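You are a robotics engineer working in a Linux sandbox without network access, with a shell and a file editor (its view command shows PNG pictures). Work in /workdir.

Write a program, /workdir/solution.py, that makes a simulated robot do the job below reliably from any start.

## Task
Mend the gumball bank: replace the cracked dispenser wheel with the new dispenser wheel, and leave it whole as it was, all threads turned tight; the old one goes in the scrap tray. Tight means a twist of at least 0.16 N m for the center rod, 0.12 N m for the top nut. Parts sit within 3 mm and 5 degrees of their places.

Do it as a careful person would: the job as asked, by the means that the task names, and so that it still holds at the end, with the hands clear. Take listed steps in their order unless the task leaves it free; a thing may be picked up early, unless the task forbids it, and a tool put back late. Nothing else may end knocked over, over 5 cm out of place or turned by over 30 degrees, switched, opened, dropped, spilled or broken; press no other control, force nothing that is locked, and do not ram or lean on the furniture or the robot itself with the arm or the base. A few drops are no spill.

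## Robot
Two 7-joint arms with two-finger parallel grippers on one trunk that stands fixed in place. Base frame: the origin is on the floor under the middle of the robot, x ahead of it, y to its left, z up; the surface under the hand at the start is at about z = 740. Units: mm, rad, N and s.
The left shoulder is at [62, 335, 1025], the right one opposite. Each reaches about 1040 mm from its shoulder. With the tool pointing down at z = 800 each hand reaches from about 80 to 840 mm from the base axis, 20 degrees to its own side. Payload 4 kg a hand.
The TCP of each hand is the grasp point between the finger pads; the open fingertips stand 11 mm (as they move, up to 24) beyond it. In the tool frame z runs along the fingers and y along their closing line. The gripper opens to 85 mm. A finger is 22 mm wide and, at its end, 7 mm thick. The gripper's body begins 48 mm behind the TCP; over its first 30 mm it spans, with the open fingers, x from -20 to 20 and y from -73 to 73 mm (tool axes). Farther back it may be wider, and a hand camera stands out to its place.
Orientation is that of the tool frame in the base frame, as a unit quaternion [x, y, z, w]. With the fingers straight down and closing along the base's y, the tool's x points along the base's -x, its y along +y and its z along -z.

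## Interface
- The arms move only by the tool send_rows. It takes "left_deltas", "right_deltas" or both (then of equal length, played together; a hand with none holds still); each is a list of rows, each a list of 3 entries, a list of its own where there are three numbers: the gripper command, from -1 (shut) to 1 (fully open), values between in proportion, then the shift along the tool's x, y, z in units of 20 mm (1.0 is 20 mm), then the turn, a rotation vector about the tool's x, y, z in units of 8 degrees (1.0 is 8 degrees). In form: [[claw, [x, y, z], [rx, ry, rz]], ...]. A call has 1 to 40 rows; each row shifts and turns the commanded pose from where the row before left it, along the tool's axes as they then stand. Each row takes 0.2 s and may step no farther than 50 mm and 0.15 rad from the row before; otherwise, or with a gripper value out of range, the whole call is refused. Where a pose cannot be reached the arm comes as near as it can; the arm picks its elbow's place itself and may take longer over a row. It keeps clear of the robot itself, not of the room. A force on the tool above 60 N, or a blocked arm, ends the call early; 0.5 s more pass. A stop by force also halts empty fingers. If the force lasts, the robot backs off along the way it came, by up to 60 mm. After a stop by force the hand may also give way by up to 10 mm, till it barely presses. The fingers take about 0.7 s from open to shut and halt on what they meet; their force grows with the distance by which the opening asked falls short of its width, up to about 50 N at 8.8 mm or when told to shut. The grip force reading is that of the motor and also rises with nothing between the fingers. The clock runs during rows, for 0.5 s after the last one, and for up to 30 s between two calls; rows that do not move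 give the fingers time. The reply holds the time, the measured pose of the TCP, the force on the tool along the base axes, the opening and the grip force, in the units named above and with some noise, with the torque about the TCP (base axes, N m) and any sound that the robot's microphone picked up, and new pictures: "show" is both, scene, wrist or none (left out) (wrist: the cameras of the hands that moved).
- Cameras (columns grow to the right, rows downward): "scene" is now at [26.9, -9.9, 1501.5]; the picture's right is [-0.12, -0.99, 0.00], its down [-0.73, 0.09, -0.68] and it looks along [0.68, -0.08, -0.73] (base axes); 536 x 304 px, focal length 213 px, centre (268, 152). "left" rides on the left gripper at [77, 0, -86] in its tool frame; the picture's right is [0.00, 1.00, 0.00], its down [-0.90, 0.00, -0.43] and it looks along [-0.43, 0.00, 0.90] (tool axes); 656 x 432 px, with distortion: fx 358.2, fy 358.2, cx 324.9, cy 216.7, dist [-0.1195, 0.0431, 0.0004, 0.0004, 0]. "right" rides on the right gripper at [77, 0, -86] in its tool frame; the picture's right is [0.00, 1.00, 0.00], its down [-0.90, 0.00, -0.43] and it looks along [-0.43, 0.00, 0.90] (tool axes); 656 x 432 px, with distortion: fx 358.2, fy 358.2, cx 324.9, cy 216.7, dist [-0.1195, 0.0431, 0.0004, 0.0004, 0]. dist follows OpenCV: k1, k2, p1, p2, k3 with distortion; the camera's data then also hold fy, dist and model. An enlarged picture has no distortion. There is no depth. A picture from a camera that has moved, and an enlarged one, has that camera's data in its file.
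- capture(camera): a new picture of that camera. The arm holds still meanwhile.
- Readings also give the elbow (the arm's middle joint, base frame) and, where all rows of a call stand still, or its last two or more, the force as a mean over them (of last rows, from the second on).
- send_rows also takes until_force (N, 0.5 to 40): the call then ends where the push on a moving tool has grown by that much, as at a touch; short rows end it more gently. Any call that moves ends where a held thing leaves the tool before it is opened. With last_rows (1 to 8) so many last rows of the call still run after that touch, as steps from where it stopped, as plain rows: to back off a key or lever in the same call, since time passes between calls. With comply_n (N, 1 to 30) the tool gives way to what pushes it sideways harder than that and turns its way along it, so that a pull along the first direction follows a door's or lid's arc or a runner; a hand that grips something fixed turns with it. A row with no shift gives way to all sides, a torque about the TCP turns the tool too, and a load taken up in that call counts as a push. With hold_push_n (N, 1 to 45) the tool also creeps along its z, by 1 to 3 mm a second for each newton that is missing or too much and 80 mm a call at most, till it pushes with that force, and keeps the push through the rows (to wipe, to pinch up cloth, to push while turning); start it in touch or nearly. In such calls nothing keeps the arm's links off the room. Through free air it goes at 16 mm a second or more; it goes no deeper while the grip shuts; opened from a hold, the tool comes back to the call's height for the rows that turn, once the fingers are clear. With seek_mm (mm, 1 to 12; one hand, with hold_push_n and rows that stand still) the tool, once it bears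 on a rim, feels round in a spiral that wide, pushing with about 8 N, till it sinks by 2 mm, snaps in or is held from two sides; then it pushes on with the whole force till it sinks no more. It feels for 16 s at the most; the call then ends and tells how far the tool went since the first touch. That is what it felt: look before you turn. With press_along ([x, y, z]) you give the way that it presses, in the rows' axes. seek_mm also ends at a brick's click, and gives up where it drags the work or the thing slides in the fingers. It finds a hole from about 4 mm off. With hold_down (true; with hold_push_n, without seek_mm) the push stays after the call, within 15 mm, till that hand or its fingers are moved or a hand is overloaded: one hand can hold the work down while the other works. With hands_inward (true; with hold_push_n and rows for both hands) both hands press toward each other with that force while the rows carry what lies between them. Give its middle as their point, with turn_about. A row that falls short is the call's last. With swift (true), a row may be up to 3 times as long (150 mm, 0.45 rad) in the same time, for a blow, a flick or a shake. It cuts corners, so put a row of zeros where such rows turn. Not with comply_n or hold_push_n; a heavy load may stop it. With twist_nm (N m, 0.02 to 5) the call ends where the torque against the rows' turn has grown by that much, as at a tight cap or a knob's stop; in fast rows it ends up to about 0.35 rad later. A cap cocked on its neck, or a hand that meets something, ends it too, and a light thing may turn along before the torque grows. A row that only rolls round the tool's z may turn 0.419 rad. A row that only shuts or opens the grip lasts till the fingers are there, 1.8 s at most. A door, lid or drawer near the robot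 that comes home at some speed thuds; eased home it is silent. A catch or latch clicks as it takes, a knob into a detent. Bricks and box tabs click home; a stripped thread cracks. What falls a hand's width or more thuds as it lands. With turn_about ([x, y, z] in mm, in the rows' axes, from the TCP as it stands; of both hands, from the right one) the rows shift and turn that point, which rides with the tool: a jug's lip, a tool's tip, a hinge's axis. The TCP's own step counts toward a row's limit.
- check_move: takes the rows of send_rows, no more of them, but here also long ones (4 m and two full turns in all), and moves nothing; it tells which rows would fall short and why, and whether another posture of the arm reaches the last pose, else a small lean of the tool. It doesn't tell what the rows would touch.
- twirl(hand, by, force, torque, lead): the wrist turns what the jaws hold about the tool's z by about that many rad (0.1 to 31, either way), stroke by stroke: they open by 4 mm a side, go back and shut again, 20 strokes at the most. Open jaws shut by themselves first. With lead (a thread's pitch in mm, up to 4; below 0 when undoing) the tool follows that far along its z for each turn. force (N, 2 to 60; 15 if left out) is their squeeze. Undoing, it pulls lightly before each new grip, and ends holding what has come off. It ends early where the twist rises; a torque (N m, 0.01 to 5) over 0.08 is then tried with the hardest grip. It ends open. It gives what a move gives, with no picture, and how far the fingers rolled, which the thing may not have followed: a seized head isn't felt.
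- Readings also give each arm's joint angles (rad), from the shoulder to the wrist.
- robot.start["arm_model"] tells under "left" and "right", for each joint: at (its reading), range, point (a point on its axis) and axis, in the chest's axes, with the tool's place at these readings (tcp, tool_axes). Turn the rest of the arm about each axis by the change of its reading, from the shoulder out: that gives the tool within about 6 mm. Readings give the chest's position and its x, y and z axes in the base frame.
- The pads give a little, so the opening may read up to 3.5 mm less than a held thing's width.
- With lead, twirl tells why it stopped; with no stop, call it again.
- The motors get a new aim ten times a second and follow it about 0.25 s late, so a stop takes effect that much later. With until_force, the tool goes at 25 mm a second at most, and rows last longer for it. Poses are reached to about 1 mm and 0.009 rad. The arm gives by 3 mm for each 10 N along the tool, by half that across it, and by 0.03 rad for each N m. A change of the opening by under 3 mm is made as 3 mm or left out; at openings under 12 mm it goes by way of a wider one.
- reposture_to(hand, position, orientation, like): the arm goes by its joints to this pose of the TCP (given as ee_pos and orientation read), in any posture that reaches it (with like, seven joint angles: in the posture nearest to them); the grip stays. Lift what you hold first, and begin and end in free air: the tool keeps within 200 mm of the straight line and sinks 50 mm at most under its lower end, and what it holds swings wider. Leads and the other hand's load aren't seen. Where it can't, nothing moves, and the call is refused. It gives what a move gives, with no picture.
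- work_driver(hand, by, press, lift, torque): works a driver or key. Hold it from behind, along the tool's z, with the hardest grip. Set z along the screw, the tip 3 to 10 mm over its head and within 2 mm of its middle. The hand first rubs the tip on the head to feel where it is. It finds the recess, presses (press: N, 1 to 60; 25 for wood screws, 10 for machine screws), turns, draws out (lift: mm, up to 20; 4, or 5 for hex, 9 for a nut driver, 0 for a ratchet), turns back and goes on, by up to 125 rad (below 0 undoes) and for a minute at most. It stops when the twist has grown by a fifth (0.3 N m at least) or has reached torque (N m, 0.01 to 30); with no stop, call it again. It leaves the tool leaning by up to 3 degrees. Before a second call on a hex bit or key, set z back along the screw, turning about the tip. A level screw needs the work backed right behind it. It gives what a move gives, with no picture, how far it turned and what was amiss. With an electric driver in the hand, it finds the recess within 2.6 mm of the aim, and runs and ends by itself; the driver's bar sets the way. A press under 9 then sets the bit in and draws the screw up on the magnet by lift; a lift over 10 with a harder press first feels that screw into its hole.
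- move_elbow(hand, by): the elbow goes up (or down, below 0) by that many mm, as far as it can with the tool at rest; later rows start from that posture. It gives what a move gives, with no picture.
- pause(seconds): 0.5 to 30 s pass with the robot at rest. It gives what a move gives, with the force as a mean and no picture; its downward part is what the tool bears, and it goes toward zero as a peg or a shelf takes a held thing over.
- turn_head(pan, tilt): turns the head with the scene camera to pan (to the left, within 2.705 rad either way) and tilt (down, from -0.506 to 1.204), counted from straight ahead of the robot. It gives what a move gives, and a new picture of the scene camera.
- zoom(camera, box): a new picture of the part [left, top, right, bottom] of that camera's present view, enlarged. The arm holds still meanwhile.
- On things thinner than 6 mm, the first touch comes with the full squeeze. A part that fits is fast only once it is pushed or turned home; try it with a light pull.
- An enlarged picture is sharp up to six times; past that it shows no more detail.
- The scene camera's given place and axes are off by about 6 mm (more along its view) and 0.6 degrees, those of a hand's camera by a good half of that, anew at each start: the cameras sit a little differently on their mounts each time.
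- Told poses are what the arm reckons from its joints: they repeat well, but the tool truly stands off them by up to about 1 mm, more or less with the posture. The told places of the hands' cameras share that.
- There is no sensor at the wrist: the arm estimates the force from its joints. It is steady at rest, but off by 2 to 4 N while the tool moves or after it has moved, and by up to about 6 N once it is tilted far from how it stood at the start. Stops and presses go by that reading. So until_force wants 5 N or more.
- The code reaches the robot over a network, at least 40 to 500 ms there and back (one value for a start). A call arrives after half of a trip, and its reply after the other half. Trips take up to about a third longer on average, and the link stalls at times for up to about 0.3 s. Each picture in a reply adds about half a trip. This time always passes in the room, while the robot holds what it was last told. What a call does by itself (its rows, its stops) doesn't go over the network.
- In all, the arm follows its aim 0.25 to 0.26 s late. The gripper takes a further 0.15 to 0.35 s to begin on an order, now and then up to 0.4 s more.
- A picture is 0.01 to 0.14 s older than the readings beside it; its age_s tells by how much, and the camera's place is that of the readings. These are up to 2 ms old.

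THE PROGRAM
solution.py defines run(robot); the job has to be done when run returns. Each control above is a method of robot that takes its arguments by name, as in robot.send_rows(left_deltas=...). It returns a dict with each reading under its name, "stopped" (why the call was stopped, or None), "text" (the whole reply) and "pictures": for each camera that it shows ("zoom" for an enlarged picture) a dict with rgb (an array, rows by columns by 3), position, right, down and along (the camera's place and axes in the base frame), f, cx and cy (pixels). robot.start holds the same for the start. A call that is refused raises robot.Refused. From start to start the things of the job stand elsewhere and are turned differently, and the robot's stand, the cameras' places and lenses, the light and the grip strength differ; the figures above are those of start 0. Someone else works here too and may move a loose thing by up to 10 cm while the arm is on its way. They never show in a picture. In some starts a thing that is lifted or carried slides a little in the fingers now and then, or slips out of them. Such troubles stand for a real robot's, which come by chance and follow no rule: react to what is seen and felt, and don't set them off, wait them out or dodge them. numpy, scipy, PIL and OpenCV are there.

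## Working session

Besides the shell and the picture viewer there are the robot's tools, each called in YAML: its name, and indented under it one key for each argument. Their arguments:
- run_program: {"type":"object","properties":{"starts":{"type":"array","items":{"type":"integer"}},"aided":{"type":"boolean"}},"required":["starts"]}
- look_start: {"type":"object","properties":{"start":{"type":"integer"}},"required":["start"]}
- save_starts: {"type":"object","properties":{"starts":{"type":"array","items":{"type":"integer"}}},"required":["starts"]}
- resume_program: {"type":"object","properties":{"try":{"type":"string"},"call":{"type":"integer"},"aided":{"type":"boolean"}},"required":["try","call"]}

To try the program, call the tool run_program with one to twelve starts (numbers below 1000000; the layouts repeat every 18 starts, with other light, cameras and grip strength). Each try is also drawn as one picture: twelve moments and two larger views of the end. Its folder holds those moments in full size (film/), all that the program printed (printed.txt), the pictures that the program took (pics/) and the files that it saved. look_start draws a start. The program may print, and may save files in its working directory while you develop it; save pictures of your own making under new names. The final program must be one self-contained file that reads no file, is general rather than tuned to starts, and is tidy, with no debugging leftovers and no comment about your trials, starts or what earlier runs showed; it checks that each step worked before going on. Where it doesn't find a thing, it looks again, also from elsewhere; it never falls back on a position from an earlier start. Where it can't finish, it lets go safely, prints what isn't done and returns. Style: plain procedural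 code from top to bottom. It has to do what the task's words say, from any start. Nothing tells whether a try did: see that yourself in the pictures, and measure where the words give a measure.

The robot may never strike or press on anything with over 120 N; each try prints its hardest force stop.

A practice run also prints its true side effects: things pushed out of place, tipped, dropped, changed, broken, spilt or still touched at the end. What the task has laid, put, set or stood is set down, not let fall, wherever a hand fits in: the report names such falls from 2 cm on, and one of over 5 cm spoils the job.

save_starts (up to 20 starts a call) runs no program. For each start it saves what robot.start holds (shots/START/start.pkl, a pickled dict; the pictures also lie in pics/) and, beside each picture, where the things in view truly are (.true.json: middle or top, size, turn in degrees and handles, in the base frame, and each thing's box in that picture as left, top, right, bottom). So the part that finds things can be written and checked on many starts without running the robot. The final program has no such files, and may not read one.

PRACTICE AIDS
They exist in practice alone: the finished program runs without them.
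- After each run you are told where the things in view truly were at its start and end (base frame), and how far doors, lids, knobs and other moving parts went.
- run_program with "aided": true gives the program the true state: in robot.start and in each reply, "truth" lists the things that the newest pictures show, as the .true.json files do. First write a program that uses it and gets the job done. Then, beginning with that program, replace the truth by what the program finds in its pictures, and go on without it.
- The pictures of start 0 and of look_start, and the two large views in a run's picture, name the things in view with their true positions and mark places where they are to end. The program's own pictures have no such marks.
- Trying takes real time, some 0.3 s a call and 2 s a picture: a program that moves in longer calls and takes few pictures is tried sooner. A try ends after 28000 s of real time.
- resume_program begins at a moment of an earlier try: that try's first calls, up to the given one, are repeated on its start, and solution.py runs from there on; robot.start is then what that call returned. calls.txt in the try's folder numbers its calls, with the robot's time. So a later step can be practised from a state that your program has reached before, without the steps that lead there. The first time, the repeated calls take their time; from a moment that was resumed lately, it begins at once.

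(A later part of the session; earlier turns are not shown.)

```bash
cd /workdir; cat src/c_motion.py src/d_look.py
```

```text
# ---------------------------------------------------------------- moving the arms

def note(reply):
    state.readings.update(reply)
    return reply


def tool_pose(hand):
    return (np.array(state.readings[hand + '_ee_pos'], float),
            Rotation.from_quat(state.readings[hand + '_orientation']).as_matrix())


def grip_width(hand):
    return state.readings[hand + '_grip_width']


def usable_yaw(hand, yaw):
    """The same direction, counted from the middle of the wrist's range."""
    return SIDE[hand] * 2.6 + wrap(yaw - SIDE[hand] * 2.6)


def by_comfort(hand, yaws):
    """Those of the turns about the vertical that the wrist can take, the most comfortable first."""
    return sorted(usable_yaw(hand, np.array(yaws)), key=lambda yaw: abs(yaw - SIDE[hand] * 1.6))


def lean_and_yaw(hand, rotation):
    """Splits a tool's rotation into its lean from straight down and its turn about the vertical."""
    axis = np.cross(-UP, rotation[:, 2])
    lean = axis / max(norm(axis), 1e-9) * np.arctan2(norm(axis), -rotation[2, 2])
    return lean, usable_yaw(hand, yaw_of((None, rot(-lean) @ rotation @ DOWN)))


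def pointing_down(position, yaw, lean=np.zeros(3)):
    return np.array(position, float), rot(lean) @ rot_z(yaw) @ DOWN


def blend(hand, a, b, share):
    (lean_a, yaw_a), (lean_b, yaw_b) = lean_and_yaw(hand, a[1]), lean_and_yaw(hand, b[1])
    return pointing_down(a[0] + share * (b[0] - a[0]), yaw_a + share * (yaw_b - yaw_a),
                         lean_a + share * (lean_b - lean_a))


def raised(pose, height):
    return pose[0] + UP * height, pose[1]


def within_reach(hand, pose):
    """The pose, leant about the fingertips or the held part's foot as far as the arm's length demands."""
    arm = state.arms[hand]
    pivot = compose(pose, arm.load.pose)[0] if arm.load else pose[0] + 20 * pose[1][:, 2]
    axis = np.cross(pose[0] - arm.shoulder, UP)
    for angle in np.radians(np.arange(0, 35, 0.5)):
        turn = rot(axis / norm(axis) * angle)
        leant = pivot + turn @ (pose[0] - pivot), turn @ pose[1]
        if norm(leant[0] - arm.hand_length * leant[1][:, 2] - arm.shoulder) < arm.length - 12:
            break
    return leant


def row(hand, shift=STILL, turn=STILL):
    claw = float(np.clip(state.arms[hand].opening / 42.5 - 1, -1, 1))
    return [claw, (np.array(shift) / 20).tolist(), (np.degrees(turn) / 8).tolist()]


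def rows_through(hand, poses, step, start=None):
    """Rows that lead from the commanded pose through the poses, none longer than step."""
    rows, here = [], start or state.arms[hand].aim
    for pose in poses:
        origin, turn = here[0], rotvec(here[1].T @ pose[1])
        count = max(1, int(np.ceil(max(norm(pose[0] - origin) / step, norm(turn) / 0.145))))
        for _ in range(count):
            shift = here[1].T @ (pose[0] - origin) / count
            rows.append(row(hand, shift, turn / count))
            here = nudged(here, np.r_[shift, turn / count])
    return rows


def roll_rows(hand, angle, advance=0.0):
    count = int(abs(angle) / 0.41) + 1
    return [row(hand, [0, 0, advance / count], [0, 0, angle / count])] * count


def after_rows(pose, rows):
    for _, shift, turn in rows:
        pose = nudged(pose, np.r_[np.array(shift) * 20, np.radians(turn) * 8])
    return pose


def forget_aim(hand):
    state.arms[hand].aim, state.arms[hand].moves = tool_pose(hand), 0


def send(hand, rows, free=True, **options):
    """Plays rows and keeps track of the commanded pose. Tells whether a touch ended them.

    After a move through free air the tracked pose is drawn toward the measured one.
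    """
    arm, stopped, state.busy = state.arms[hand], None, hand
    for first in range(0, len(rows), 40):
        stopped = note(state.robot.send_rows(**{hand + '_deltas': rows[first:first + 40]}, **options))['stopped']
        arm.aim = after_rows(arm.aim, rows[first:first + 40])
        if stopped:
            break
    error = compose(invert(arm.aim), tool_pose(hand))
    if stopped or 'hold_push_n' in options or norm(error[0]) > 5 or norm(rotvec(error[1])) > 0.05:
        forget_aim(hand)
    elif free:
        arm.moves += 1
        arm.aim = nudged(arm.aim, np.r_[error[0], rotvec(error[1])] * max(1 / arm.moves, 0.25))
    if arm.load and ('left the tool' in (stopped or '') or grip_width(hand) < arm.load.width - 5):
        state.places[arm.load.name] = upright(compose(tool_pose(hand), arm.load.pose)[0], state.table)
        state.dropped, arm.load = arm.load.name, None
        raise Trouble(f'the {PARTS[state.dropped].label} slipped out of the fingers')
    if stopped and not options:
        raise Trouble(f'the {hand} arm was stopped: {stopped}')
    return bool(stopped)


def move(hand, *poses, step=25.0):
    send(hand, rows_through(hand, poses, step) + [row(hand)])


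def feel_to(hand, *poses, force=6.0, step=2.0):
    """Moves on till something is touched; tells whether it was."""
    return send(hand, rows_through(hand, poses, step), free=False, until_force=force)


def set_opening(hand, opening):
    opening = min(opening, 85)
    if abs(opening - state.arms[hand].opening) > 0.5:
        state.arms[hand].opening = opening
        send(hand, [row(hand)], free=False)


# ---------------------------------------------------------------- keeping clear of things

def discs(name, pose):
    """Level discs (x, y, radius, bottom, top) that cover a part."""
    part, tilt = PARTS[name], norm(pose[1][:2, 2])
    centres = pose[0] + np.outer(np.linspace(0, part.height, 2 + int(part.height / 30)), pose[1][:, 2])
    return [(x, y, part.radius, z - part.radius * tilt, z + part.radius * tilt) for x, y, z in centres]


def obstacles(but=None):
    """Discs that cover the bank, the loose parts, the tray and whatever else stands on the table."""
    found = [(*state.bank, radius, 0, state.table + top) for radius, top in ((82, 80), (55, 100), (6, POST))]
    for name in state.stack:
        found += discs(name, seat_pose(name)) if name != but else []
    for name, pose in state.places.items():
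        found += discs(name, pose) if name != but else []
    found.append((*state.tray, TRAY.radius, 0, state.table + TRAY.height))
    return np.array(found + [(x, y, 0, 0, state.table + 270) for x, y in state.clutter])


def gaps(hand, pose, things):
    """Level and vertical gaps between each piece of the hand, with its load, and each of the things."""
    arm = state.arms[hand]
    half = (arm.load.width if arm.load else arm.opening) / 2
    balls = [(0, 0, -100, 50), (82, 0, -98, 38), (0, 0, -190, 55), (0, 0, -290, 70)]
    for y in (-1, 1):
        balls += [(0, y * (half + 6), fingertip(2 * half) - 11, 11), (0, y * (half + 14), -20, 17),
                  (0, y * (half / 2 + 27), -58, 26)]
    balls = np.array(balls, float)
    own = [(x, y, r, z - r, 0) for (x, y, z), r in zip(balls[:, :3] @ pose[1].T + pose[0], balls[:, 3])]
    own = np.array(own + (discs(arm.load.name, compose(pose, arm.load.pose)) if arm.load else []))[:, None]
    level = np.linalg.norm(own[..., :2] - things[:, :2], axis=2) - own[..., 2] - things[:, 2]
    return level, own[..., 3] - things[:, 4]


def clearance(hand, pose, things):
    level, vertical = gaps(hand, pose, things)
    return float(np.maximum(level, vertical).min())


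def roomiest(hand, poses, things):
    """The first of the poses that has room enough, or else the one with the most."""
    return max(poses, key=lambda pose: min(clearance(hand, pose, things), 25))


def route(hand, target):
    """Poses that lead to a target, passing over whatever is in the way and no higher than that takes."""
    start, things = state.arms[hand].aim, np.vstack([obstacles(), (0, 0, 9999, 0, state.table)])
    distance = norm((target[0] - start[0])[:2])
    (lean_a, yaw_a), (lean_b, yaw_b) = lean_and_yaw(hand, start[1]), lean_and_yaw(hand, target[1])
    turn = abs(yaw_b - yaw_a) + norm(lean_b - lean_a)
    shares = np.linspace(0, 1, 2 + int(max(distance / 20, turn / 0.14)))
    poses = [blend(hand, start, target, share) for share in shares]
    heights = np.full(len(poses), min(start[0][2], target[0][2]))
    heights[[0, -1]] = start[0][2], target[0][2]
    if distance > 12 or turn > 0.15:
        for index, pose in enumerate(poses):
            level, vertical = gaps(hand, pose, things)
            heights[index] = max(heights[index], pose[0][2] + 12 - vertical[level < 25].min())
    fall = np.abs(np.subtract.outer(shares, shares)) * max(distance, 60 * turn)
    heights = (heights - 1.2 * fall).max(1)
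    poses = [raised(pose, height - pose[0][2]) for pose, height in zip(poses, heights)] + [target]
    poses = [within_reach(hand, pose) for pose in poses]
    return [pose for pose, before in zip(poses[:-1], [start] + poses)
            if norm(pose[0] - before[0]) + 100 * norm(rotvec(before[1].T @ pose[1])) > 2] + poses[-1:]


def reachable(hand, target):
    """Asks the robot whether the arm can follow the route to a target."""
    poses = route(hand, target)
    poses = [state.arms[hand].aim] + poses[:-1:1 + len(poses) // 30] + poses[-1:]
    steps = [compose(invert(a), b) for a, b in zip(poses, poses[1:])]
    reply = state.robot.check_move(**{hand + '_deltas': [row(hand, shift, rotvec(turn)) for shift, turn in steps]})
    return 'short' not in reply['text'] and norm(poses[-1][0] - target[0]) < 1


def travel(hand, target):
    """Goes to a pose; feels its way down into it where there is little room."""
    poses = route(hand, target)
    cramped = len(poses) > 1 and clearance(hand, poses[-1], obstacles()) < 0
    move(hand, *poses[:len(poses) - cramped], step=36 if state.arms[hand].load else 48)
    if cramped and feel_to(hand, poses[-1], force=10, step=5):
        move(hand, poses[-2])
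        raise Trouble(f'the {hand} hand met something on its way down')
    error = compose(invert(poses[-1]), tool_pose(hand))
    if norm(error[0]) > 8 or norm(rotvec(error[1])) > 0.08:
        raise Trouble(f'the {hand} arm cannot reach {np.round(target[0])}')


def rest(hand):
    """Takes a hand up and aside, out of the head camera's view of the table."""
    shoulder, aim = state.arms[hand].shoulder, state.arms[hand].aim
    target = pointing_down(shoulder + [220, SIDE[hand] * 115, 95], SIDE[hand] * np.pi / 2)
    if state.bank is None:
        move(hand, *[blend(hand, aim, target, share) for share in (0.25, 0.5, 0.75, 1)], step=48)
    else:
        travel(hand, target)


# ---------------------------------------------------------------- looking

def look(camera, centre=None, radius=None):
    """A view from a camera: all of it, or enlarged round a ball."""
    if camera == 'scene':
        whole, correction, fingers = state.scene, state.scene_correction, None
    else:
        arm = state.arms[camera]
        whole, correction, fingers = arm.camera, arm.correction, (tool_pose(camera), grip_width(camera))
        whole.pose = nudged(compose(tool_pose(camera), arm.mount), correction)
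    if centre is None:
        return make_view(state.robot.capture(camera=camera)['pictures'][camera], correction, fingers, 1.0)
    size = np.array(whole.rgb.shape[1::-1])
    half = size * np.clip(radius * pixels_per_mm(whole, centre) / size[1], 1 / 12, 0.5)
    middle = np.clip(project(whole, centre), half, size - half)
    box = np.r_[np.ceil(middle - half), np.floor(middle + half)].astype(int).tolist()
    picture = state.robot.zoom(camera=camera, box=box)['pictures']['zoom']
    return make_view(picture, correction, fingers, 1.4 if radius < 100 else 1.0)


def look_at(hand, name, pose):
    part = PARTS[name]
    return look(hand, pose[0] + pose[1][:, 2] * part.height / 2, np.hypot(part.radius, part.height / 3) + 10)


def seat_pose(name):
    """Where a part sits in the bank; a threaded one stands higher by as much as it is undone."""
    part = PARTS[name]
    return upright(state.bank, state.table + part.seat + state.undone.get(name, 0), state.yaws.get(part.shape, 0.0))


def bank_group(names):
    return [('stand', 0)] + [(PARTS[name].shape, PARTS[name].seat) for name in names]


def convincing(shape, share):
    """Whether enough of an outline was found; the clear globe and the mirroring steel show less of theirs."""
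    return share > {'globe': 0.3, 'rod': 0.45, 'stand': 0.45}.get(shape, 0.6)


def match_part(view, name, pose, freedom, others=(), reach=8):
    """Fits a part near a pose. Gives its pose and the share of its outline that was found."""
    part = PARTS[name]
    group, shifts = [(part.shape, 0)], grid(reach, 1.0)
    pose = pose[0] + shifts[scan(view, group, pose, shifts, 1.0, others).argmax()], pose[1]
    if part.period:
        turns = np.linspace(-0.5, 0.5, 40, endpoint=False) * part.period
        shifts = grid(1, 1.0)
        scores = [scan(view, group, (pose[0], pose[1] @ rot_z(turn)), shifts, 1.0, others, True).max()
                  for turn in turns]
        pose = pose[0], pose[1] @ rot_z(turns[np.argmax(scores)])
    return refine(view, group, pose, [*freedom, 0.05 if part.period else 0], others, bool(part.period))


def fit_part(view, name, pose, freedom, others=(), reach=8):
    """A part's pose as seen near the one expected, or None if it is not there."""
    pose, share = match_part(view, name, pose, freedom, others, reach)
    return pose if convincing(PARTS[name].shape, share) else None


def middle(name, pose):
    return pose[0] + pose[1][:, 2] * PARTS[name].height / 2


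def overhang(name, tilt):
    """How far a tilted part reaches below the middle of its foot."""
    part = PARTS[name]
    corners = SECTION[part.shape] + [(part.radius, 0)] * (name == 'star')
    return max(corner[0] * np.sin(tilt) - corner[1] * np.cos(tilt) for corner in corners)


def resting_poses(name, eye, mark):
    """Ways in which a part may lie on the table with its middle on the ray from the eye through the mark."""
    poses = []
    for tilt, count in ((0, 1), (0.3, 6), (np.pi / 2, 72), (np.pi - 0.3, 6), (np.pi, 1)):
        for bearing in np.arange(count) * 2 * np.pi / count:
            pose = UP * (state.table + overhang(name, tilt)), rot_z(bearing) @ rot([0, tilt, 0])
            centre = middle(name, pose)
            poses.append((pose[0] - centre + eye + (mark - eye) * (eye[2] - centre[2]) / (eye[2] - mark[2]), pose[1]))
    return poses


def recognise(view, name, mark):
    """How a part lies that shows near a mark, or None: the pose that accounts for the most edges."""
    part = PARTS[name]
    group, shifts = [(part.shape, 0)], grid(15 + part.height / 8, 1.5)
    others = [(PARTS[other].shape, pose) for other, pose in state.places.items() if other not in (name, 'globe')]
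    rough = []
    for pose in resting_poses(name, view.pose[0], mark):
        scores = scan(view, group, pose, shifts, 1.5)
        rough.append((scores.max(), round(tilt_of(pose) / 1.5), (pose[0] + shifts[scores.argmax()], pose[1])))
    rough.sort(key=lambda match: -match[0])
    best, most = None, 0
    for kind in range(3):
        for _, _, pose in [match for match in rough if match[1] == kind][:3]:
            for reach in (2, 0):
                pose, share = match_part(view, name, pose, [3, 3, 3, 0.1, 0.1], others, reach)
            afloat = pose[0][2] - overhang(name, tilt_of(pose)) - state.table
            evidence = (share - 0.5) * len(visible_edges(view, group, pose, others, True)[0]) / np.hypot(afloat, 4)
            if evidence > most and -8 < afloat < 12 and likeness(view, part.shape, pose, part.colour) > 0.1:
                best, most = pose, evidence
    return best


def strays(view, name, near):
    """Marks on the table at which a view shows something besides the things known, nearest first."""
    xy, eye = map_places(), view.pose[0]
    points = np.dstack([xy, np.full(MAP.shape, state.table)])
    odd = ~plain_cells(view, near) & in_picture(view, project(view, points), 8) & (state.room > 0)
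    odd[odd] = unhidden(view, points[odd], [])
    known = np.zeros(MAP.shape, np.uint8)
    for x, y, radius, bottom, top in obstacles(name):
        for z in np.linspace(max(bottom, state.table), min(top, eye[2] - 60), 12):
            gain = (eye[2] - state.table) / (eye[2] - z)
            centre = (eye[:2] + ((x, y) - eye[:2]) * gain - MAP.corner) / MAP.step
            cv2.circle(known, (round(centre[1]), round(centre[0])), round((radius + 5) * gain / MAP.step), 1, -1)
    labels, count = ndimage.label(ndimage.binary_opening(odd & (known == 0), np.ones((2, 2))))
    marks = [points[labels == index].mean(0) for index in range(1, count + 1) if (labels == index).sum() > 11]
    return sorted(marks, key=lambda mark: norm(mark[:2] - near))


def calibrate(hand, group, pose, top):
    """Finds how a hand's camera really sits, from views of one upright thing as the wrist turns and shifts.

    Gives the thing's place, or None if it was not seen well in each view.
    """
    arm, sightings = state.arms[hand], []
    set_opening(hand, 85)
    for yaw, shift in ((1.6, (0, 0, 55)), (1.6, (-45, 0, 25)), (0.4, (0, 0, 0)), (1.6, (0, 0, 0)),
                       (3.2, (0, 0, 0)), (4.7, (0, 0, 0)), (4.7, (0, 0, 55))):
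        travel(hand, pointing_down(pose[0] + UP * (top + 36) + shift, SIDE[hand] * yaw))
        reach = 12 if sightings else 24
        view = look(hand, pose[0] + UP * (top - 20), 36 + reach)
        shifts = np.vstack([grid(reach, 1.5) + UP * z for z in (-6, 0, 6)])
        seen = pose[0] + shifts[scan(view, group, pose, shifts, 1.5).argmax()], pose[1]
        for _ in range(2):
            seen, share = refine(view, group, (seen[0], pose[1]), [3, 3, 6, 0.01, 0.01, 0])
        if not convincing(group[0][0], share):
            return None
        pose = upright(seen[0], pose[0][2]) if not sightings else pose
        mark = seen[0] + seen[1][:, 2] * (top - 15)
        sightings.append((view.told, tool_pose(hand)[0], (mark - view.pose[0]) @ view.pose[1]))

    def misfit(x):
        """x: the camera's correction, the thing's shift and the lean of the true tool from the told one."""
        errors = [x[:3] / 4, x[3:6] / 0.007, x[8:10] / 0.003]
        for told, tcp, seen in sightings:
            camera = nudged(told, x[:6])
            mark = pose[0] + [x[6], x[7], top - 15]
            expected = (tcp + rot([x[8], x[9], 0]) @ (mark - tcp) - camera[0]) @ camera[1]
            errors.append((expected[:2] / expected[2] - seen[:2] / seen[2]) * norm(seen) / 0.1)
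            errors.append([(norm(expected) / norm(seen) - 1) / 0.003])
        return np.concatenate(errors)

    solution = least_squares(misfit, np.zeros(10), x_scale='jac')
    if np.sqrt(np.mean(solution.fun ** 2)) > 4:
        return None
    arm.correction = solution.x[:6]
    return pose[0][:2] + solution.x[6:8]


def turn_head(pan, tilt):
    picture = note(state.robot.turn_head(pan=pan, tilt=tilt))['pictures']['scene']
    state.scene = make_view(picture, state.scene_correction, blur=0.9)


def candidates(view, name, centre, reach):
    """Where in a view a part may be standing upright, best first."""
    part = PARTS[name]
    step = float(np.clip(2.5 / pixels_per_mm(view, np.r_[centre[:2], state.table]), 2.5, 5))
    poses = [upright((0, 0), state.table, yaw) for yaw in np.arange(0, part.period or 0.1, np.pi / 8)]
    matches = search(view, [(part.shape, 0)], poses, centre, reach, step, turned=True)
    rated = [(score * likeness(view, part.shape, pose, part.colour), pose) for score, pose in matches]
    least = 0.06 if name == 'globe' else 0.12
    return [pose for score, pose in sorted(rated, key=lambda match: -match[0]) if score > least]


def survey():
    """Finds the bank, the new wheel and the tray with the head camera, and maps the table."""
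    for hand in SIDE:
        rest(hand)
    ahead = np.array([620.0, 0.0, state.table])
    group = bank_group(['globe', 'collar', 'lid', 'nut'])
    for pan, tilt in ((0, 0.95), (0.3, 0.9), (-0.3, 0.9), (0, 0.75)):
        turn_head(pan, tilt)
        view = look('scene', ahead + [0, 500 * pan, 0], 420)
        banks = search(view, group, [upright(ahead, state.table)], ahead, 560, 5.0)
        wheels = candidates(view, 'new', ahead, 660)
        tray, misfit = tray_in(view, ahead[:2])
        if banks and banks[0][0] > 0.32 and wheels and misfit < 50:
            break
    else:
        raise Trouble('the bank, the new wheel and the tray were not all found')
    state.bank, state.tray, state.places['new'] = banks[0][1][0][:2], tray, wheels[0]
    map_table()


def map_table():
    """Maps the room on the table, and the rims of whatever stands there besides the job's things."""
    xy, eye = map_places(), state.scene.pose[0]
    labels = ndimage.label(plain_cells(state.scene, state.bank))[0]
    around = (np.linalg.norm(xy - state.bank, axis=2) < 270) & (labels > 0)
    bare = ndimage.binary_closing(labels == np.bincount(labels[around], minlength=1).argmax())
    known = [(state.bank, height, 115) for height in range(0, 241, 20)]
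    known += [(state.tray, 15, 140), (state.places['new'][0][:2], 10, 60)]
    hull = cv2.convexHull(np.argwhere(bare)[:, ::-1].astype(np.int32))
    top = cv2.fillConvexPoly(np.zeros(MAP.shape, np.uint8), hull, 1) > 0
    for place, height, radius in known:
        shadow = eye[:2] + (place - eye[:2]) * (eye[2] - state.table) / (eye[2] - state.table - height)
        bare |= top & (np.linalg.norm(xy - shadow, axis=2) < radius)
    clutter = ndimage.binary_opening(ndimage.binary_erosion(top, iterations=5) & ~bare, iterations=3)
    state.clutter = xy[clutter & ~ndimage.binary_erosion(clutter)][::3]
    state.room = ndimage.distance_transform_edt(top & ~clutter) * MAP.step


def find_bank(hand):
    """Measures the bank's axis and height, and on the way how the hand's camera sits."""
    nut = PARTS['nut']
    group = [(name, PARTS[name].seat) for name in ('nut', 'lid', 'collar')]
    for _ in range(3):
        place = calibrate(hand, group, upright(state.bank, state.table), nut.seat + nut.height)
        if place is not None:
            break
        search_bank(hand)
    else:
        raise Trouble('the bank could not be measured')
    shift = np.r_[place - state.bank, 0]
    state.bank = place
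    state.scene_correction[:3] += shift @ state.scene.pose[1]
    state.scene.pose = nudged(state.scene.told, state.scene_correction)
    state.tray = state.tray + shift[:2]
    state.places['new'] = state.places['new'][0] + shift, state.places['new'][1]
    map_table()
    rise = touch_top(hand, nut.seat + nut.height)
    if abs(rise) > 8:
        raise Trouble('the top nut was not felt where it was seen')
    state.table += rise
    arm = state.arms[hand]
    arm.correction[:3] += (0, 0, -rise) @ arm.mount[1]


def touch_top(hand, height):
    """Feels the top of the bank with the shut fingertips; tells how far it lies over the height expected."""
    pose = pointing_down([*state.bank, state.table + height + fingertip(0)], SIDE[hand] * np.pi / 2)
    travel(hand, raised(pose, 14))
    set_opening(hand, 0)
    for _ in range(2):
        touched = feel_to(hand, raised(pose, -10), step=1.5)
        rise = tool_pose(hand)[0][2] - pose[0][2] if touched else np.inf
        if rise < 2:
            break
    move(hand, raised(pose, 18))
    set_opening(hand, 85)
    return rise


def search_bank(hand):
    """Finds the bank again with the head camera."""
    move(hand, within_reach(hand, raised(state.arms[hand].aim, max(0, state.table + 300 - tool_pose(hand)[0][2]))))
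    rest(hand)
    pose = upright(state.bank, state.table)
    view = look('scene', pose[0] + UP * 100, 260)
    banks = search(view, bank_group(state.stack), [pose], pose[0], 200, 4.0)
    if not banks or banks[0][0] < 0.25:
        raise Trouble('the bank was not found again')
    state.bank = banks[0][1][0][:2]


def stack_top():
    return max([state.table + POST] + [seat_pose(name)[0][2] + PARTS[name].height for name in state.stack])


def see_on_bank(hand, name):
    """Looks from just above for a part at its seat. Gives its pose, or None."""
    others = [(shape, upright(state.bank, state.table + z))
              for shape, z in bank_group([other for other in state.stack if other not in (name, 'globe')])]
    view = look_at(hand, name, seat_pose(name))
    return fit_part(view, name, seat_pose(name), [2, 2, 0.3, 0.003, 0.003], others, 4)


def measure_axis(hand):
    """Measures the bank's axis anew from the stand or, once it is in, the rod. Tells whether that was seen."""
    if 'rod' in state.stack:
        seen = see_on_bank(hand, state.stack[-1])
        exact = state.stack[-1] in ('rod', 'nut')
    else:
        pose, group = upright(state.bank, state.table), [('stand', 0)]
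        others = [(PARTS[name].shape, seat_pose(name)) for name in state.stack]
        view, shifts = look(hand, pose[0] + UP * 110, 58), grid(5, 1.0)
        pose = pose[0] + shifts[scan(view, group, pose, shifts, 1.0, others).argmax()], pose[1]
        seen, share = refine(view, group, pose, [2, 2, 0.2, 0, 0, 0], others)
        seen, exact = seen if convincing('stand', share) else None, True
    if seen and (exact or norm(seen[0][:2] - state.bank) > 3):
        state.bank = seen[0][:2]
    return seen is not None


def hover_over_bank(hand, yaw):
    """Brings the open hand over the bank and makes sure where the bank is."""
    for _ in range(3):
        travel(hand, pointing_down([*state.bank, stack_top() + 38], yaw))
        before = state.bank
        if not measure_axis(hand):
            search_bank(hand)
        elif norm(state.bank - before) < 2:
            return
    raise Trouble('the bank was not seen as it should be')


def see_load(hand):
    """Measures how the held part sits in the fingers."""
    load = state.arms[hand].load
    pose = compose(tool_pose(hand), load.pose)
    seen = fit_part(look_at(hand, load.name, pose), load.name, pose, [3, 3, 3, 0.05, 0.05], reach=6)
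    if seen:
        load.pose = compose(invert(tool_pose(hand)), seen)
    return seen is not None


def look_down_on(hand, name, pose):
    """Takes the open hand just over a loose part, on a side where there is room, and makes out how it lies."""
    centre = middle(name, pose)
    top = max(z for *_, z in discs(name, pose))
    poses = [pointing_down([*centre[:2], top + 50], yaw) for yaw in by_comfort(hand, np.arange(12) * np.pi / 6)]
    travel(hand, roomiest(hand, poses, obstacles(name)))
    return recognise(look(hand, centre, PARTS[name].size + 15), name, centre)


def search_table(hand, name):
    """Finds a loose part that is not where it was: looks from over that place, then from round about."""
    part, last = PARTS[name], state.places[name][0][:2]
    for shift in ((0, -30), (-40, -230), (-40, 170), (-180, -30), (130, -30), (-100, -400), (-100, 340)):
        place = last + np.multiply(shift, [1, SIDE[hand]])
        place[0] = max(place[0], 290)
        target = pointing_down([*place, state.table + 300], SIDE[hand] * np.pi / 2)
        if norm(place - state.arms[hand].shoulder[:2]) > 800:
            continue
        travel(hand, target)
        view = look(hand)
        marks = strays(view, name, last)[:4] + [middle(name, pose) for pose in candidates(view, name, last, 250)[:2]]
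        for mark in marks:
            seen = recognise(look(hand, mark, part.size + 25), name, mark)
            if seen and all(norm(middle(name, seen) - middle(other, pose)) > 12
                            for other, pose in state.places.items() if other != name):
                state.places[name] = seen
                seen = look_down_on(hand, name, seen)
                if seen:
                    state.places[name] = settled(seen)
                    return
                travel(hand, target)
    raise Trouble(f'the {part.label} was not found')


def settled(pose):
    """A measured pose, made exactly upright and level with the table if it is nearly so."""
    if tilt_of(pose) > FLAT:
        return pose
    return upright(pose[0], state.table if abs(pose[0][2] - state.table) < 3 else pose[0][2], yaw_of(pose))


def see_loose(hand, name):
    """Measures a loose part from where the hand is. Tells how far it lies from its known place."""
    pose = state.places[name]
    freedom = [3, 3, 0.3, 0.003, 0.003] if tilt_of(pose) < FLAT else [3, 3, 3, 0.05, 0.05]
    seen = fit_part(look_at(hand, name, pose), name, pose, freedom)
    if not seen:
        search_table(hand, name)
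        return np.inf
    state.places[name] = settled(seen)
    return norm(seen[0] - pose[0])


def find_tray(hand):
    """Measures the tray with a hand's camera, from high enough to see past what the hand holds."""
    for height, shift in ((240, (0, 0)), (330, (0, 0)), (330, (0, 0)), (330, (0, -130)), (330, (-100, 100))):
        travel(hand, pointing_down([*state.tray + shift, state.table + height], SIDE[hand] * np.pi / 2))
        place, misfit = tray_in(look(hand), state.tray)
        if place is not None:
            state.tray = place
        if misfit < 20:
            return
    raise Trouble('the scrap tray was not found')
```

```bash
cd /workdir; cat src/e_job.py; cat dev/hook.py dev/fitlib.py
```

```text
# ---------------------------------------------------------------- handling parts

def grip_pose(name, pose, yaw):
    """The grip on an upright part."""
    part = PARTS[name]
    return pointing_down(pose[0] + UP * (part.tips + fingertip(part.width)), yaw)


def side_grip(name, pose, yaw, lean):
    """A grip across the widest place of a tipped part, as deep as the table lets the leaning fingertips go."""
    part = PARTS[name]
    rotation = pointing_down(STILL, yaw)[1] @ rot([0, lean, 0])
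    waist = pose[0] + pose[1][:, 2] * part.waist
    aside = 5 * pose[1][2, 2] if lean else 0
    depth = min(5, (waist[2] - state.table - 2 + (11 + aside) * np.sin(lean)) / np.cos(lean))
    return waist + rotation @ [aside, 0, depth - fingertip(part.girth)], rotation


def grip_size(name, pose):
    return PARTS[name].width if tilt_of(pose) < FLAT else PARTS[name].girth


def choose_grip(hand, name, pose):
    """How to take a loose part.

    A tipped part is taken with the fingers leaning back if there is room, so that they can then turn it up.
    """
    things, tilt = obstacles(name), tilt_of(pose)
    if name == 'star':
        arms = np.arctan2(pose[1][1, 0], pose[1][0, 0]) + np.arange(4) * np.pi / 2
        yaws = by_comfort(hand, arms + np.pi / 4 * (tilt < FLAT))
    elif FLAT < tilt < np.pi - FLAT:
        yaws = np.arctan2(pose[1][1, 2], pose[1][0, 2]) + np.array([np.pi, 0])
    else:
        yaws = by_comfort(hand, np.arange(12) * np.pi / 6)
    if tilt < FLAT:
        return roomiest(hand, [within_reach(hand, grip_pose(name, pose, yaw)) for yaw in yaws], things)
    for yaw in yaws if tilt > np.pi - FLAT else yaws[:1] if abs(tilt - np.pi / 2) < 0.3 else ():
        grip = side_grip(name, pose, yaw, LEAN_BACK)
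        if clearance(hand, grip, things) > 12 and reachable(hand, hover(name, pose, grip)):
            return grip
    return roomiest(hand, [within_reach(hand, side_grip(name, pose, yaw, 0)) for yaw in yaws], things)


def hover(name, pose, grip):
    """The pose over a grip from which the fingertips just clear the part."""
    top = max(z for *_, z in discs(name, pose))
    return raised(grip, top + 16 - (grip[0] + grip[1][:, 2] * fingertip(grip_size(name, pose)))[2])


def close_on(hand, name, pose):
    """Shuts the fingers on a part that is at the pose, and checks that they hold it."""
    width, held = grip_size(name, pose), compose(invert(tool_pose(hand)), pose)
    set_opening(hand, width - 8.5)
    if not -4.5 < grip_width(hand) - width < 2.5:
        set_opening(hand, width + 14)
        raise Trouble(f'the fingers did not close on the {PARTS[name].label}')
    state.arms[hand].load = SimpleNamespace(name=name, pose=held, width=grip_width(hand))


def let_go(hand):
    load, state.arms[hand].load = state.arms[hand].load, None
    set_opening(hand, load.width + 20)


def reach_down(hand, grip):
    """Lowers the open fingers round a part, and backs off if they meet anything."""
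    move(hand, raised(grip, state.arms[hand].aim[0][2] - grip[0][2]))
    start = state.arms[hand].aim
    if feel_to(hand, grip, force=12, step=5):
        move(hand, start)
        raise Trouble('the fingers met something on their way down')


def load_pose(hand):
    return compose(tool_pose(hand), state.arms[hand].load.pose)


def carrying(hand, pose):
    """The tool's pose that puts the held part at a pose."""
    return compose(pose, invert(state.arms[hand].load.pose))


def carrying_upright(hand, xy, z, yaw):
    """The tool's pose that has the held part upright with its foot there, the wrist turned by about yaw."""
    held = state.arms[hand].load.pose
    return carrying(hand, upright(xy, z, yaw_of(compose(pointing_down(STILL, yaw), held))))


def foot_height(hand):
    return load_pose(hand)[0][2]


def pick_up(hand, name):
    """Takes a loose part from the table, wherever it is now; turns it upright first if it lies tipped."""
    for _ in range(12):
        pose = state.places[name]
        set_opening(hand, grip_size(name, pose) + 20)
        grip = choose_grip(hand, name, pose)
        travel(hand, hover(name, pose, grip))
        if see_loose(hand, name) > 5:
            continue
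        seen = state.places[name]
        if tilt_of(seen) < FLAT:
            grip = compose(seen, compose(invert(pose), grip))
        else:
            grip = grip[0] + middle(name, seen) - middle(name, pose), grip[1]
        reach_down(hand, grip)
        close_on(hand, name, seen)
        del state.places[name]
        move(hand, raised(state.arms[hand].aim, 14), step=8)
        if tilt_of(seen) < FLAT:
            return
        turn_up(hand)
    raise Trouble(f'the {PARTS[name].label} could not be picked up')


def free_spots(hand, name, both_hands=False, avoid=()):
    """Places for a part on the table, best first: near the bank, in easy reach, with room for the hand all round."""
    xy = map_places()[::2, ::2].reshape(-1, 2)
    room = [state.room[cell(xy)] - 115, np.linalg.norm(xy - state.bank, axis=1) - 195,
            np.linalg.norm(xy - state.tray, axis=1) - 175, state.bank[0] - 60 - xy[:, 0], xy[:, 0] - 290]
    for other in SIDE if both_hands else [hand]:
        room.append(640 - np.linalg.norm(xy - state.arms[other].shoulder[:2], axis=1))
    for other, pose in state.places.items():
        apart = 160 if 'globe' in (name, other) else 135 if 'rod' in (name, other) else 95
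        room.append(np.linalg.norm(xy - pose[0][:2], axis=1) - apart)
    room += [np.linalg.norm(xy - place, axis=1) - 95 for place in avoid]
    wish = state.bank + [-60, SIDE[hand] * (-80 if both_hands else 90)]
    return xy[np.argsort(np.linalg.norm(xy - wish, axis=1) - 20 * np.minimum(np.min(room, 0), 0))]


def lower_onto(hand, xy, z, yaw):
    """Lowers the held part upright until it bears; tells whether that was at the height z."""
    see_load(hand)
    move(hand, within_reach(hand, carrying_upright(hand, xy, max(z + 8, foot_height(hand) - 4), yaw)), step=8)
    for force in (6, 9):
        touched = feel_to(hand, within_reach(hand, carrying_upright(hand, xy, z - 10, yaw)), force=force, step=3)
        if foot_height(hand) < z + 3:
            return touched
    return False


def leave(hand):
    """Lets go of the upright part that has been set down, and sees that it stands there."""
    name, pose = state.arms[hand].load.name, load_pose(hand)
    state.places[name] = pose = settled(upright(pose[0], pose[0][2], yaw_of(pose)))
    let_go(hand)
    move(hand, hover(name, pose, state.arms[hand].aim))
    see_loose(hand, name)


def park(hand):
    """Sets the held part down on a free place of the table."""
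    name, tried = state.arms[hand].load.name, []
    for _ in range(3):
        spot = free_spots(hand, name, name == 'old', tried)[0]
        yaws = by_comfort(hand, SIDE[hand] * np.arange(1, 10) * np.pi / 6)
        target = roomiest(hand, [carrying_upright(hand, spot, state.table, yaw) for yaw in yaws], obstacles())
        travel(hand, raised(target, 16))
        if lower_onto(hand, spot, state.table, lean_and_yaw(hand, target[1])[1]):
            leave(hand)
            return
        tried.append(spot)
        move(hand, raised(state.arms[hand].aim, 25))
    raise Trouble(f'no free place was found for the {PARTS[name].label}')


def laying_pose(hand, lean):
    """The tool's pose, with this lean, that lays the held, tipped part on the table where it can be taken again."""
    load, things = state.arms[hand].load, obstacles()
    behind = np.pi * (load.pose[1][0, 2] < -0.5)
    for spot in free_spots(hand, load.name)[:2000:5]:
        for yaw in SIDE[hand] * np.radians([90, 120, 60, 150]):
            rotation = pointing_down(STILL, yaw + behind)[1] @ rot([0, lean, 0])
            pose = compose((np.zeros(3), rotation), load.pose)
            height = state.table + overhang(load.name, tilt_of(pose)) - pose[0][2]
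            target = np.r_[spot - middle(load.name, pose)[:2], height], rotation
            again = side_grip(load.name, (pose[0] + target[0], pose[1]), yaw, LEAN_BACK)
            if (min(clearance(hand, target, things), clearance(hand, again, things)) > 25
                    and state.room[cell(target[0] - 300 * rotation[:, 2])] > 0 and reachable(hand, raised(target, 25))):
                return target
    raise Trouble(f'there is no room to turn the {PARTS[load.name].label} upright')


def turn_up(hand):
    """Lays the held, tipped part down again: as near to upright as leaning fingers can turn it, else as it lay."""
    arm = state.arms[hand]
    name, lean = arm.load.name, np.arcsin(arm.aim[1][2, 0])
    see_load(hand)
    target = laying_pose(hand, min(lean + tilt_of(load_pose(hand)), LEAN_OVER) if lean < LEAN_BACK + 0.05 else 0)
    travel(hand, raised(target, 25))
    if not feel_to(hand, raised(target, -10), step=3):
        raise Trouble(f'the {PARTS[name].label} did not come to bear on the table')
    state.places[name] = load_pose(hand)
    let_go(hand)
    back = nudged(arm.aim, [0, 0, -45 - PARTS[name].radius, 0, 0, 0])
    move(hand, back, raised(back, 40), step=12)
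    seen = look_down_on(hand, name, state.places[name])
    if seen:
        state.places[name] = settled(seen)
    else:
        search_table(hand, name)


# ---------------------------------------------------------------- threads

def regrip(hand, name, way):
    """Opens, winds the wrist back and grips a threaded part anew, for a stroke: way 1 tightens, -1 undoes."""
    arm, pose, yaw = state.arms[hand], seat_pose(name), SIDE[hand] * 2.6 + way * STROKE / 2
    arm.load, arm.opening = None, PARTS[name].width + 11
    rows = [row(hand)] + roll_rows(hand, lean_and_yaw(hand, arm.aim[1])[1] - yaw)
    send(hand, rows + rows_through(hand, [grip_pose(name, pose, yaw)], 10, after_rows(arm.aim, rows)))
    close_on(hand, name, pose)


def stroke(hand, name, way):
    """Turns a threaded part as far as the wrist goes in one grip, following its thread."""
    lead = way * STROKE / (2 * np.pi) * PITCH
    regrip(hand, name, way)
    send(hand, roll_rows(hand, way * STROKE, lead), free=False)
    state.undone[name] = min(state.undone.get(name, 0) - lead, THREAD)


def comes_up(hand):
    """Pulls lightly; tells whether the held part follows."""
    before = tool_pose(hand)[0][2]
    send(hand, [row(hand, [0, 0, -2.5])], free=False)
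    if tool_pose(hand)[0][2] - before > 1.3:
        return True
    send(hand, [row(hand, [0, 0, 2.5])], free=False)
    return False


def unscrew(hand, name):
    """Undoes a threaded part stroke by stroke; ends holding it."""
    for _ in range(24):
        stroke(hand, name, -1)
        if state.undone[name] > 4 and comes_up(hand):
            state.undone[name] = THREAD
            return
    raise Trouble(f'the {PARTS[name].label} does not come off')


def start_thread(hand):
    """Turns the held part about the bank's axis under a light push; tells whether its thread has bitten."""
    arm = state.arms[hand]
    pose = compose(arm.aim, arm.load.pose)
    sweep = lean_and_yaw(hand, arm.aim[1])[1] - (SIDE[hand] * 2.6 - 2.65)
    poses = [carrying(hand, (pose[0], rot_z(-angle) @ pose[1])) for angle in np.linspace(0, sweep, 40)[1:]]
    send(hand, rows_through(hand, poses, 10), free=False, hold_push_n=5)
    if comes_up(hand):
        return False
    state.undone[arm.load.name] -= sweep / (2 * np.pi) * PITCH
    return True


def tighten(hand, name):
    """Runs a started thread down and turns it tight."""
    part = PARTS[name]
    while state.undone[name] > 2.2:
        stroke(hand, name, 1)
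    regrip(hand, name, 0)
    state.arms[hand].load = None
    for _ in range(5):
        stopped = note(state.robot.twirl(hand=hand, by=31, force=30, torque=TWIST[name], lead=PITCH))['stopped']
        forget_aim(hand)
        state.arms[hand].opening = grip_width(hand)
        if 'twist' in (stopped or ''):
            break
    set_opening(hand, part.width + 20)
    withdraw(hand)
    if 'twist' not in (stopped or '') or abs(touch_top(hand, part.seat + part.height)) > 1.2:
        raise Trouble(f'the {part.label} did not turn tight on its seat')
    del state.undone[name]


# ---------------------------------------------------------------- the job

def withdraw(hand):
    """Draws the hand, with what it holds, straight up till it is clear of the bank."""
    arm = state.arms[hand]
    rise = stack_top() + 14 - (foot_height(hand) if arm.load else tool_pose(hand)[0][2] - 24)
    if rise > 0:
        move(hand, *[within_reach(hand, raised(arm.aim, step)) for step in np.linspace(0, rise, 7)[1:]], step=12)


def lift_off(hand, name):
    """Grips the top part of the bank, undoes it if it is threaded, and draws it up clear."""
    part, yaw = PARTS[name], SIDE[hand] * (3 * np.pi / 4 if name == 'star' else np.pi / 2)
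    set_opening(hand, part.width + 14)
    hover_over_bank(hand, yaw)
    seen = see_on_bank(hand, name)
    if not seen:
        raise Trouble(f'the {part.label} was not seen on the bank')
    state.yaws.setdefault(part.shape, yaw_of(seen))
    if name == 'star':
        yaw += wrap(yaw_of(seen) + np.pi / 4 - yaw, np.pi / 2)
    reach_down(hand, grip_pose(name, seen, yaw))
    if name in TWIST:
        unscrew(hand, name)
    else:
        close_on(hand, name, seen)
    state.stack.remove(name)
    withdraw(hand)


def put_on(hand):
    """Lowers the held part over the post or the rod onto its seat, or onto the start of its thread."""
    name = state.arms[hand].load.name
    part, yaw = PARTS[name], SIDE[hand] * (2.6 if name in TWIST else np.pi / 2) + (2.65 if name in TWIST else 0)
    seat = seat_pose(name)[0][2]

    def over_axis(z):
        turn = yaw
        if part.period:
            lying = yaw_of(compose(pointing_down(STILL, yaw), state.arms[hand].load.pose))
            turn += wrap(state.yaws[part.shape] - lying, part.period)
        return within_reach(hand, carrying_upright(hand, state.bank, z, turn))

    see_load(hand)
    for _ in range(2):
        travel(hand, over_axis(stack_top() + 14))
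        see_load(hand)
        move(hand, over_axis(stack_top() + 4), step=8)
        feel_to(hand, *[over_axis(z) for z in np.linspace(stack_top() + 4, seat - 8, 8)[1:]], step=4)
        if foot_height(hand) > seat + (1.0 if name == 'nut' else 2.5):
            send(hand, [row(hand)] * 3, free=False, hold_push_n=8, seek_mm=4)
        if abs(foot_height(hand) - seat) < 2.5 and (name not in TWIST or start_thread(hand)):
            state.stack.append(name)
            return
        withdraw(hand)
    raise Trouble(f'the {part.label} does not go onto its seat')


def take_off(hand, name):
    lift_off(hand, name)
    park(hand)


def fit_in(hand, name):
    pick_up(hand, name)
    put_on(hand)
    if name not in TWIST:
        let_go(hand)
        withdraw(hand)
        check_seated(hand, name)


def check_seated(hand, name):
    if not see_on_bank(hand, name):
        raise Trouble(f'the {PARTS[name].label} was not seen on its seat')
    measure_axis(hand)


def scrap_old_wheel(worker):
    """Lays the cracked wheel in the tray, with whichever hand is nearer to the tray."""
    hand = min(SIDE, key=lambda side: norm(state.arms[side].shoulder[:2] - state.tray))
    if hand != worker:
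        if tilt_of(state.places['old']) > FLAT:
            pick_up(worker, 'old')
            park(worker)
        rest(worker)
    for _ in range(3):
        if state.arms[hand].correction.any() or calibrate(hand, [('wheel', 0)], state.places['old'], 30) is not None:
            break
        search_table(hand, 'old')
    else:
        raise Trouble(f'the {hand} camera could not be checked against the cracked wheel')
    pick_up(hand, 'old')
    yaw = SIDE[hand] * np.pi / 2
    for _ in range(3):
        find_tray(hand)
        travel(hand, carrying_upright(hand, state.tray, state.table + TRAY.height + 14, yaw))
        if lower_onto(hand, state.tray, state.table + TRAY.floor, yaw):
            break
    else:
        raise Trouble('the cracked wheel could not be set down in the tray')
    leave(hand)
    find_tray(hand)
    see_loose(hand, 'old')
    if norm(state.places['old'][0][:2] - state.tray) > 40:
        raise Trouble('the cracked wheel was not seen in the tray')
    state.scrapped = True
    if hand != worker:
        rest(hand)


def next_step(hand):
    """Does the next thing that is to be done; tells whether there was any."""
    order = ('new', *ABOVE_WHEEL)
    if 'old' in state.stack:
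        take_off(hand, state.stack[-1])
    elif not state.scrapped:
        scrap_old_wheel(hand)
    elif state.stack and state.stack[-1] in state.undone:
        tighten(hand, state.stack[-1])
        check_seated(hand, state.stack[-1])
    elif len(state.stack) < len(order):
        fit_in(hand, order[len(state.stack)])
    else:
        return False
    return True


def recover(hand):
    """Frees a hand after a step has failed, and finds what it has dropped."""
    arm = state.arms[hand]
    at_bank = norm(tool_pose(hand)[0][:2] - state.bank) < 60
    if arm.load and arm.load.name in state.stack:
        let_go(hand)
    if state.dropped:
        set_opening(hand, PARTS[state.dropped].width + 20)
    if at_bank:
        withdraw(hand)
    if arm.load and tilt_of(load_pose(hand)) > 0.5:
        turn_up(hand)
    elif arm.load:
        park(hand)
    if at_bank:
        hover_over_bank(hand, SIDE[hand] * np.pi / 2)
    if state.dropped and at_bank and see_on_bank(hand, state.dropped):
        del state.places[state.dropped]
        state.stack.append(state.dropped)
    elif state.dropped:
        search_table(hand, state.dropped)
    state.dropped = None


def set_up(robot):
    start = robot.start
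    state.__dict__.update(robot=robot, readings=dict(start), arms={}, table=740.0, bank=None, tray=None, places={},
                          yaws={}, clutter=[], stack=['old', *ABOVE_WHEEL], undone={}, dropped=None, scrapped=False,
                          scene_correction=np.zeros(6))
    for hand in SIDE:
        model, camera = start['arm_model'][hand], make_view(start['pictures'][hand])
        shoulder, elbow, wrist = np.array(model['point'])[[1, 3, 5]]
        state.arms[hand] = SimpleNamespace(
            shoulder=start['chest position'] + shoulder @ np.array(start['chest axes']),
            length=norm(elbow - shoulder) + norm(wrist - elbow), hand_length=norm(model['tcp'] - wrist),
            camera=camera, mount=compose(invert(tool_pose(hand)), camera.told), correction=np.zeros(6),
            aim=tool_pose(hand), moves=1, opening=85.0, load=None)


def run(robot):
    set_up(robot)
    survey()
    hand = min(SIDE, key=lambda side: norm(state.arms[side].shoulder[:2] - state.bank) + 40 * SIDE[side])
    find_bank(hand)
    failed = False
    for _ in range(12):
        try:
            if failed:
                recover(state.busy)
            while next_step(hand):
                pass
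            rest(hand)
            print('Done.')
            return
        except Trouble as trouble:
            print(f'Trouble: {trouble}.')
            failed = True


# ======== development hook ========
import traceback, pickle, functools, time as _time
_LOG = open('log.txt', 'w'); _D = SimpleNamespace(depth=0, truth={}, calls=0, pic=None, quiet=False)
_NAMES = {'old': 'cracked dispenser wheel', 'new': 'new dispenser wheel', 'cone': 'baffle cone', 'star': 'stirrer star', 'rod': 'center rod', 'globe': 'clear globe', 'collar': 'neck collar', 'lid': 'domed lid', 'nut': 'top nut'}
def _log(*a):
    print(f"{_D.calls:4d} {getattr(state, 'readings', {}).get('t', 0):6.1f} " + '  ' * _D.depth + ' '.join(str(x) for x in a), file=_LOG, flush=True)
def _s(x):
    if isinstance(x, tuple) and len(x) == 2 and getattr(x[1], 'shape', None) == (3, 3):
        z = x[1][:, 2] * np.sign(x[1][2, 2])
        return f'<{x[0][0]:.1f},{x[0][1]:.1f},{x[0][2]:.1f} y{np.degrees(yaw_of(x if x[1][2, 2] > 0 else (0, x[1] @ DOWN))):.1f} t{np.degrees(z[0]):.1f},{np.degrees(z[1]):.1f}{"v" if x[1][2, 2] < 0 else ""}>'
    if isinstance(x, SimpleNamespace): return '.'
    if isinstance(x, np.ndarray): return str(np.round(x, 2).tolist()) if x.size < 12 else '[..]'
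    if isinstance(x, (list, tuple)): return '(' + ' '.join(_s(i) for i in x[:4]) + ')'
    if isinstance(x, float): return f'{x:.2f}'
    return str(x)
def _truth(name):
    t = _D.truth.get(_NAMES.get(name))
    return f"T{t['centre']} y{t['yaw']} t{t['tilt']} z{t['foot_top_z'][0]}" if t else ''
def _wrap(name, mode):
    f = globals().get(name)
    if f is None: return
    @functools.wraps(f)
    def g(*a, **k):
        if mode == 'block': _log('>', name, *map(_s, a[:3])); _D.depth += 1
        if name == 'recognise': _D.quiet = True
        try: r = f(*a, **k)
        except BaseException as e:
            _log('!', name, type(e).__name__, e); raise
        finally:
            if mode == 'block': _D.depth -= 1
            if name == 'recognise': _D.quiet = False
        if mode == 'block':
            if r is not None: _log('<', name, _s(r))
        elif name == 'refine' and _D.quiet: pass
        elif name == 'refine':
            _log('refine', a[1][0][0], _s(r[0]), f'q={r[1]:.2f}', 'from', _s(a[2]), 'pic', getattr(a[0], 'pic', None))
            v = a[0]; _FITS.append(dict(pic=getattr(v, 'pic', None), view={k: getattr(v, k) for k in ('told', 'pose', 'fingers', 'fx', 'fy', 'cx', 'cy', 'dist')}, args=a[1:], kw=k, out=r, truth=dict(_D.truth)))
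        elif name == 'make_view': r.pic = _D.pic
        elif name == 'see_load':
            l = state.arms[a[0]].load; _log('load', l.name, r, _s((l.pose[0], DOWN @ l.pose[1])), _truth(l.name))
        elif name == 'recognise': _log('recognise', a[1], _s(a[2]), '->', _s(r), 'tilt %.0f' % np.degrees(tilt_of(r)) if r else '', _truth(a[1]), 'pic', a[0].pic)
        elif name == 'fit_part': _log('fit', a[1], r is not None, _truth(a[1]))
        elif name == 'feel_to':
            l = state.arms[a[0]].load; _log('feel', r, _s(tool_pose(a[0])), 'foot %.1f' % foot_height(a[0]) if l else '', state.readings[a[0] + '_contact_force'])
        else: _log(name, *map(_s, a), '->', _s(r))
        return r
    globals()[name] = g
_FITS = []
for _n in 'survey find_bank calibrate search_bank search_table take_off lift_off fit_in pick_up park put_on unscrew tighten scrap_old_wheel start_thread touch_top find_tray turn_up recover look_down_on'.split(): _wrap(_n, 'block')
for _n in 'refine make_view see_load fit_part feel_to comes_up laying_pose choose_grip recognise strays tray_in close_on'.split(): _wrap(_n, 'line')
class _Robot:
    def __init__(s, r): s._r = r; s.start = r.start; s.Refused = r.Refused
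    def __getattr__(s, n):
        def call(**k):
            r = getattr(s._r, n)(**k); _D.calls += 1
            for t in r.get('truth', []) or []: _D.truth[t['name']] = t
            if r.get('pictures'): _D.pic = (_D.pic or 0) + 1
            extra = [l for l in r['text'].split('\n') if not l.startswith(('left_', 'right_', 'chest', 'head', 't:', 'truth'))]
            if n == 'twirl' or 'hold_push_n' in k or (r['stopped'] and 'as much as was asked' not in r['stopped']) or any('sound' in l.lower() or 'heard' in l.lower() for l in extra):
                h = k.get('hand') or ('left' if 'left_deltas' in k else 'right')
                _log('CALL', n, {x: y for x, y in k.items() if 'deltas' not in x}, r.get(h + '_ee_pos'), r.get(h + '_contact_force'), r.get(h + '_wrist_torque'), r.get(h + '_grip_width'), '|'.join(extra)[:330])
            return r
        return call
_run = run
def run(robot):
    try: _run(_Robot(robot))
    except Exception:
        _log(traceback.format_exc()); print(traceback.format_exc()[-400:])
    finally:
        pickle.dump(_FITS, open('fits.pkl', 'wb'))
        try: _log('END correction', {h: _s(a.correction * [1, 1, 1, 1e3, 1e3, 1e3]) for h, a in state.arms.items()}, 'table', state.table, 'bank', state.bank)
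        except Exception: pass
exec(open('/workdir/dev/vlib.py').read())
def run_fits(run):
    files = [f for f in sorted(glob.glob(f'/workdir/runs/{run}/pics/*.png'), key=lambda f: int(os.path.basename(f).split('_')[0])) if not os.path.basename(f).startswith('000')]
    for f in load(f'/workdir/runs/{run}/fits.pkl'):
        f['file'] = files[f['pic'] - 1] if f['pic'] else None
        yield f
def view_of(f, blur=1.4):
    p = f['view']; rgb = np.array(Image.open(f['file']).convert('RGB'))
    pic = dict(rgb=rgb, position=p['pose'][0], right=p['pose'][1][:,0], down=p['pose'][1][:,1], along=p['pose'][1][:,2], f=p['fx'], fy=p['fy'], cx=p['cx'], cy=p['cy'], dist=p['dist'])
    return make_view(pic, np.zeros(6), p['fingers'], blur)
```

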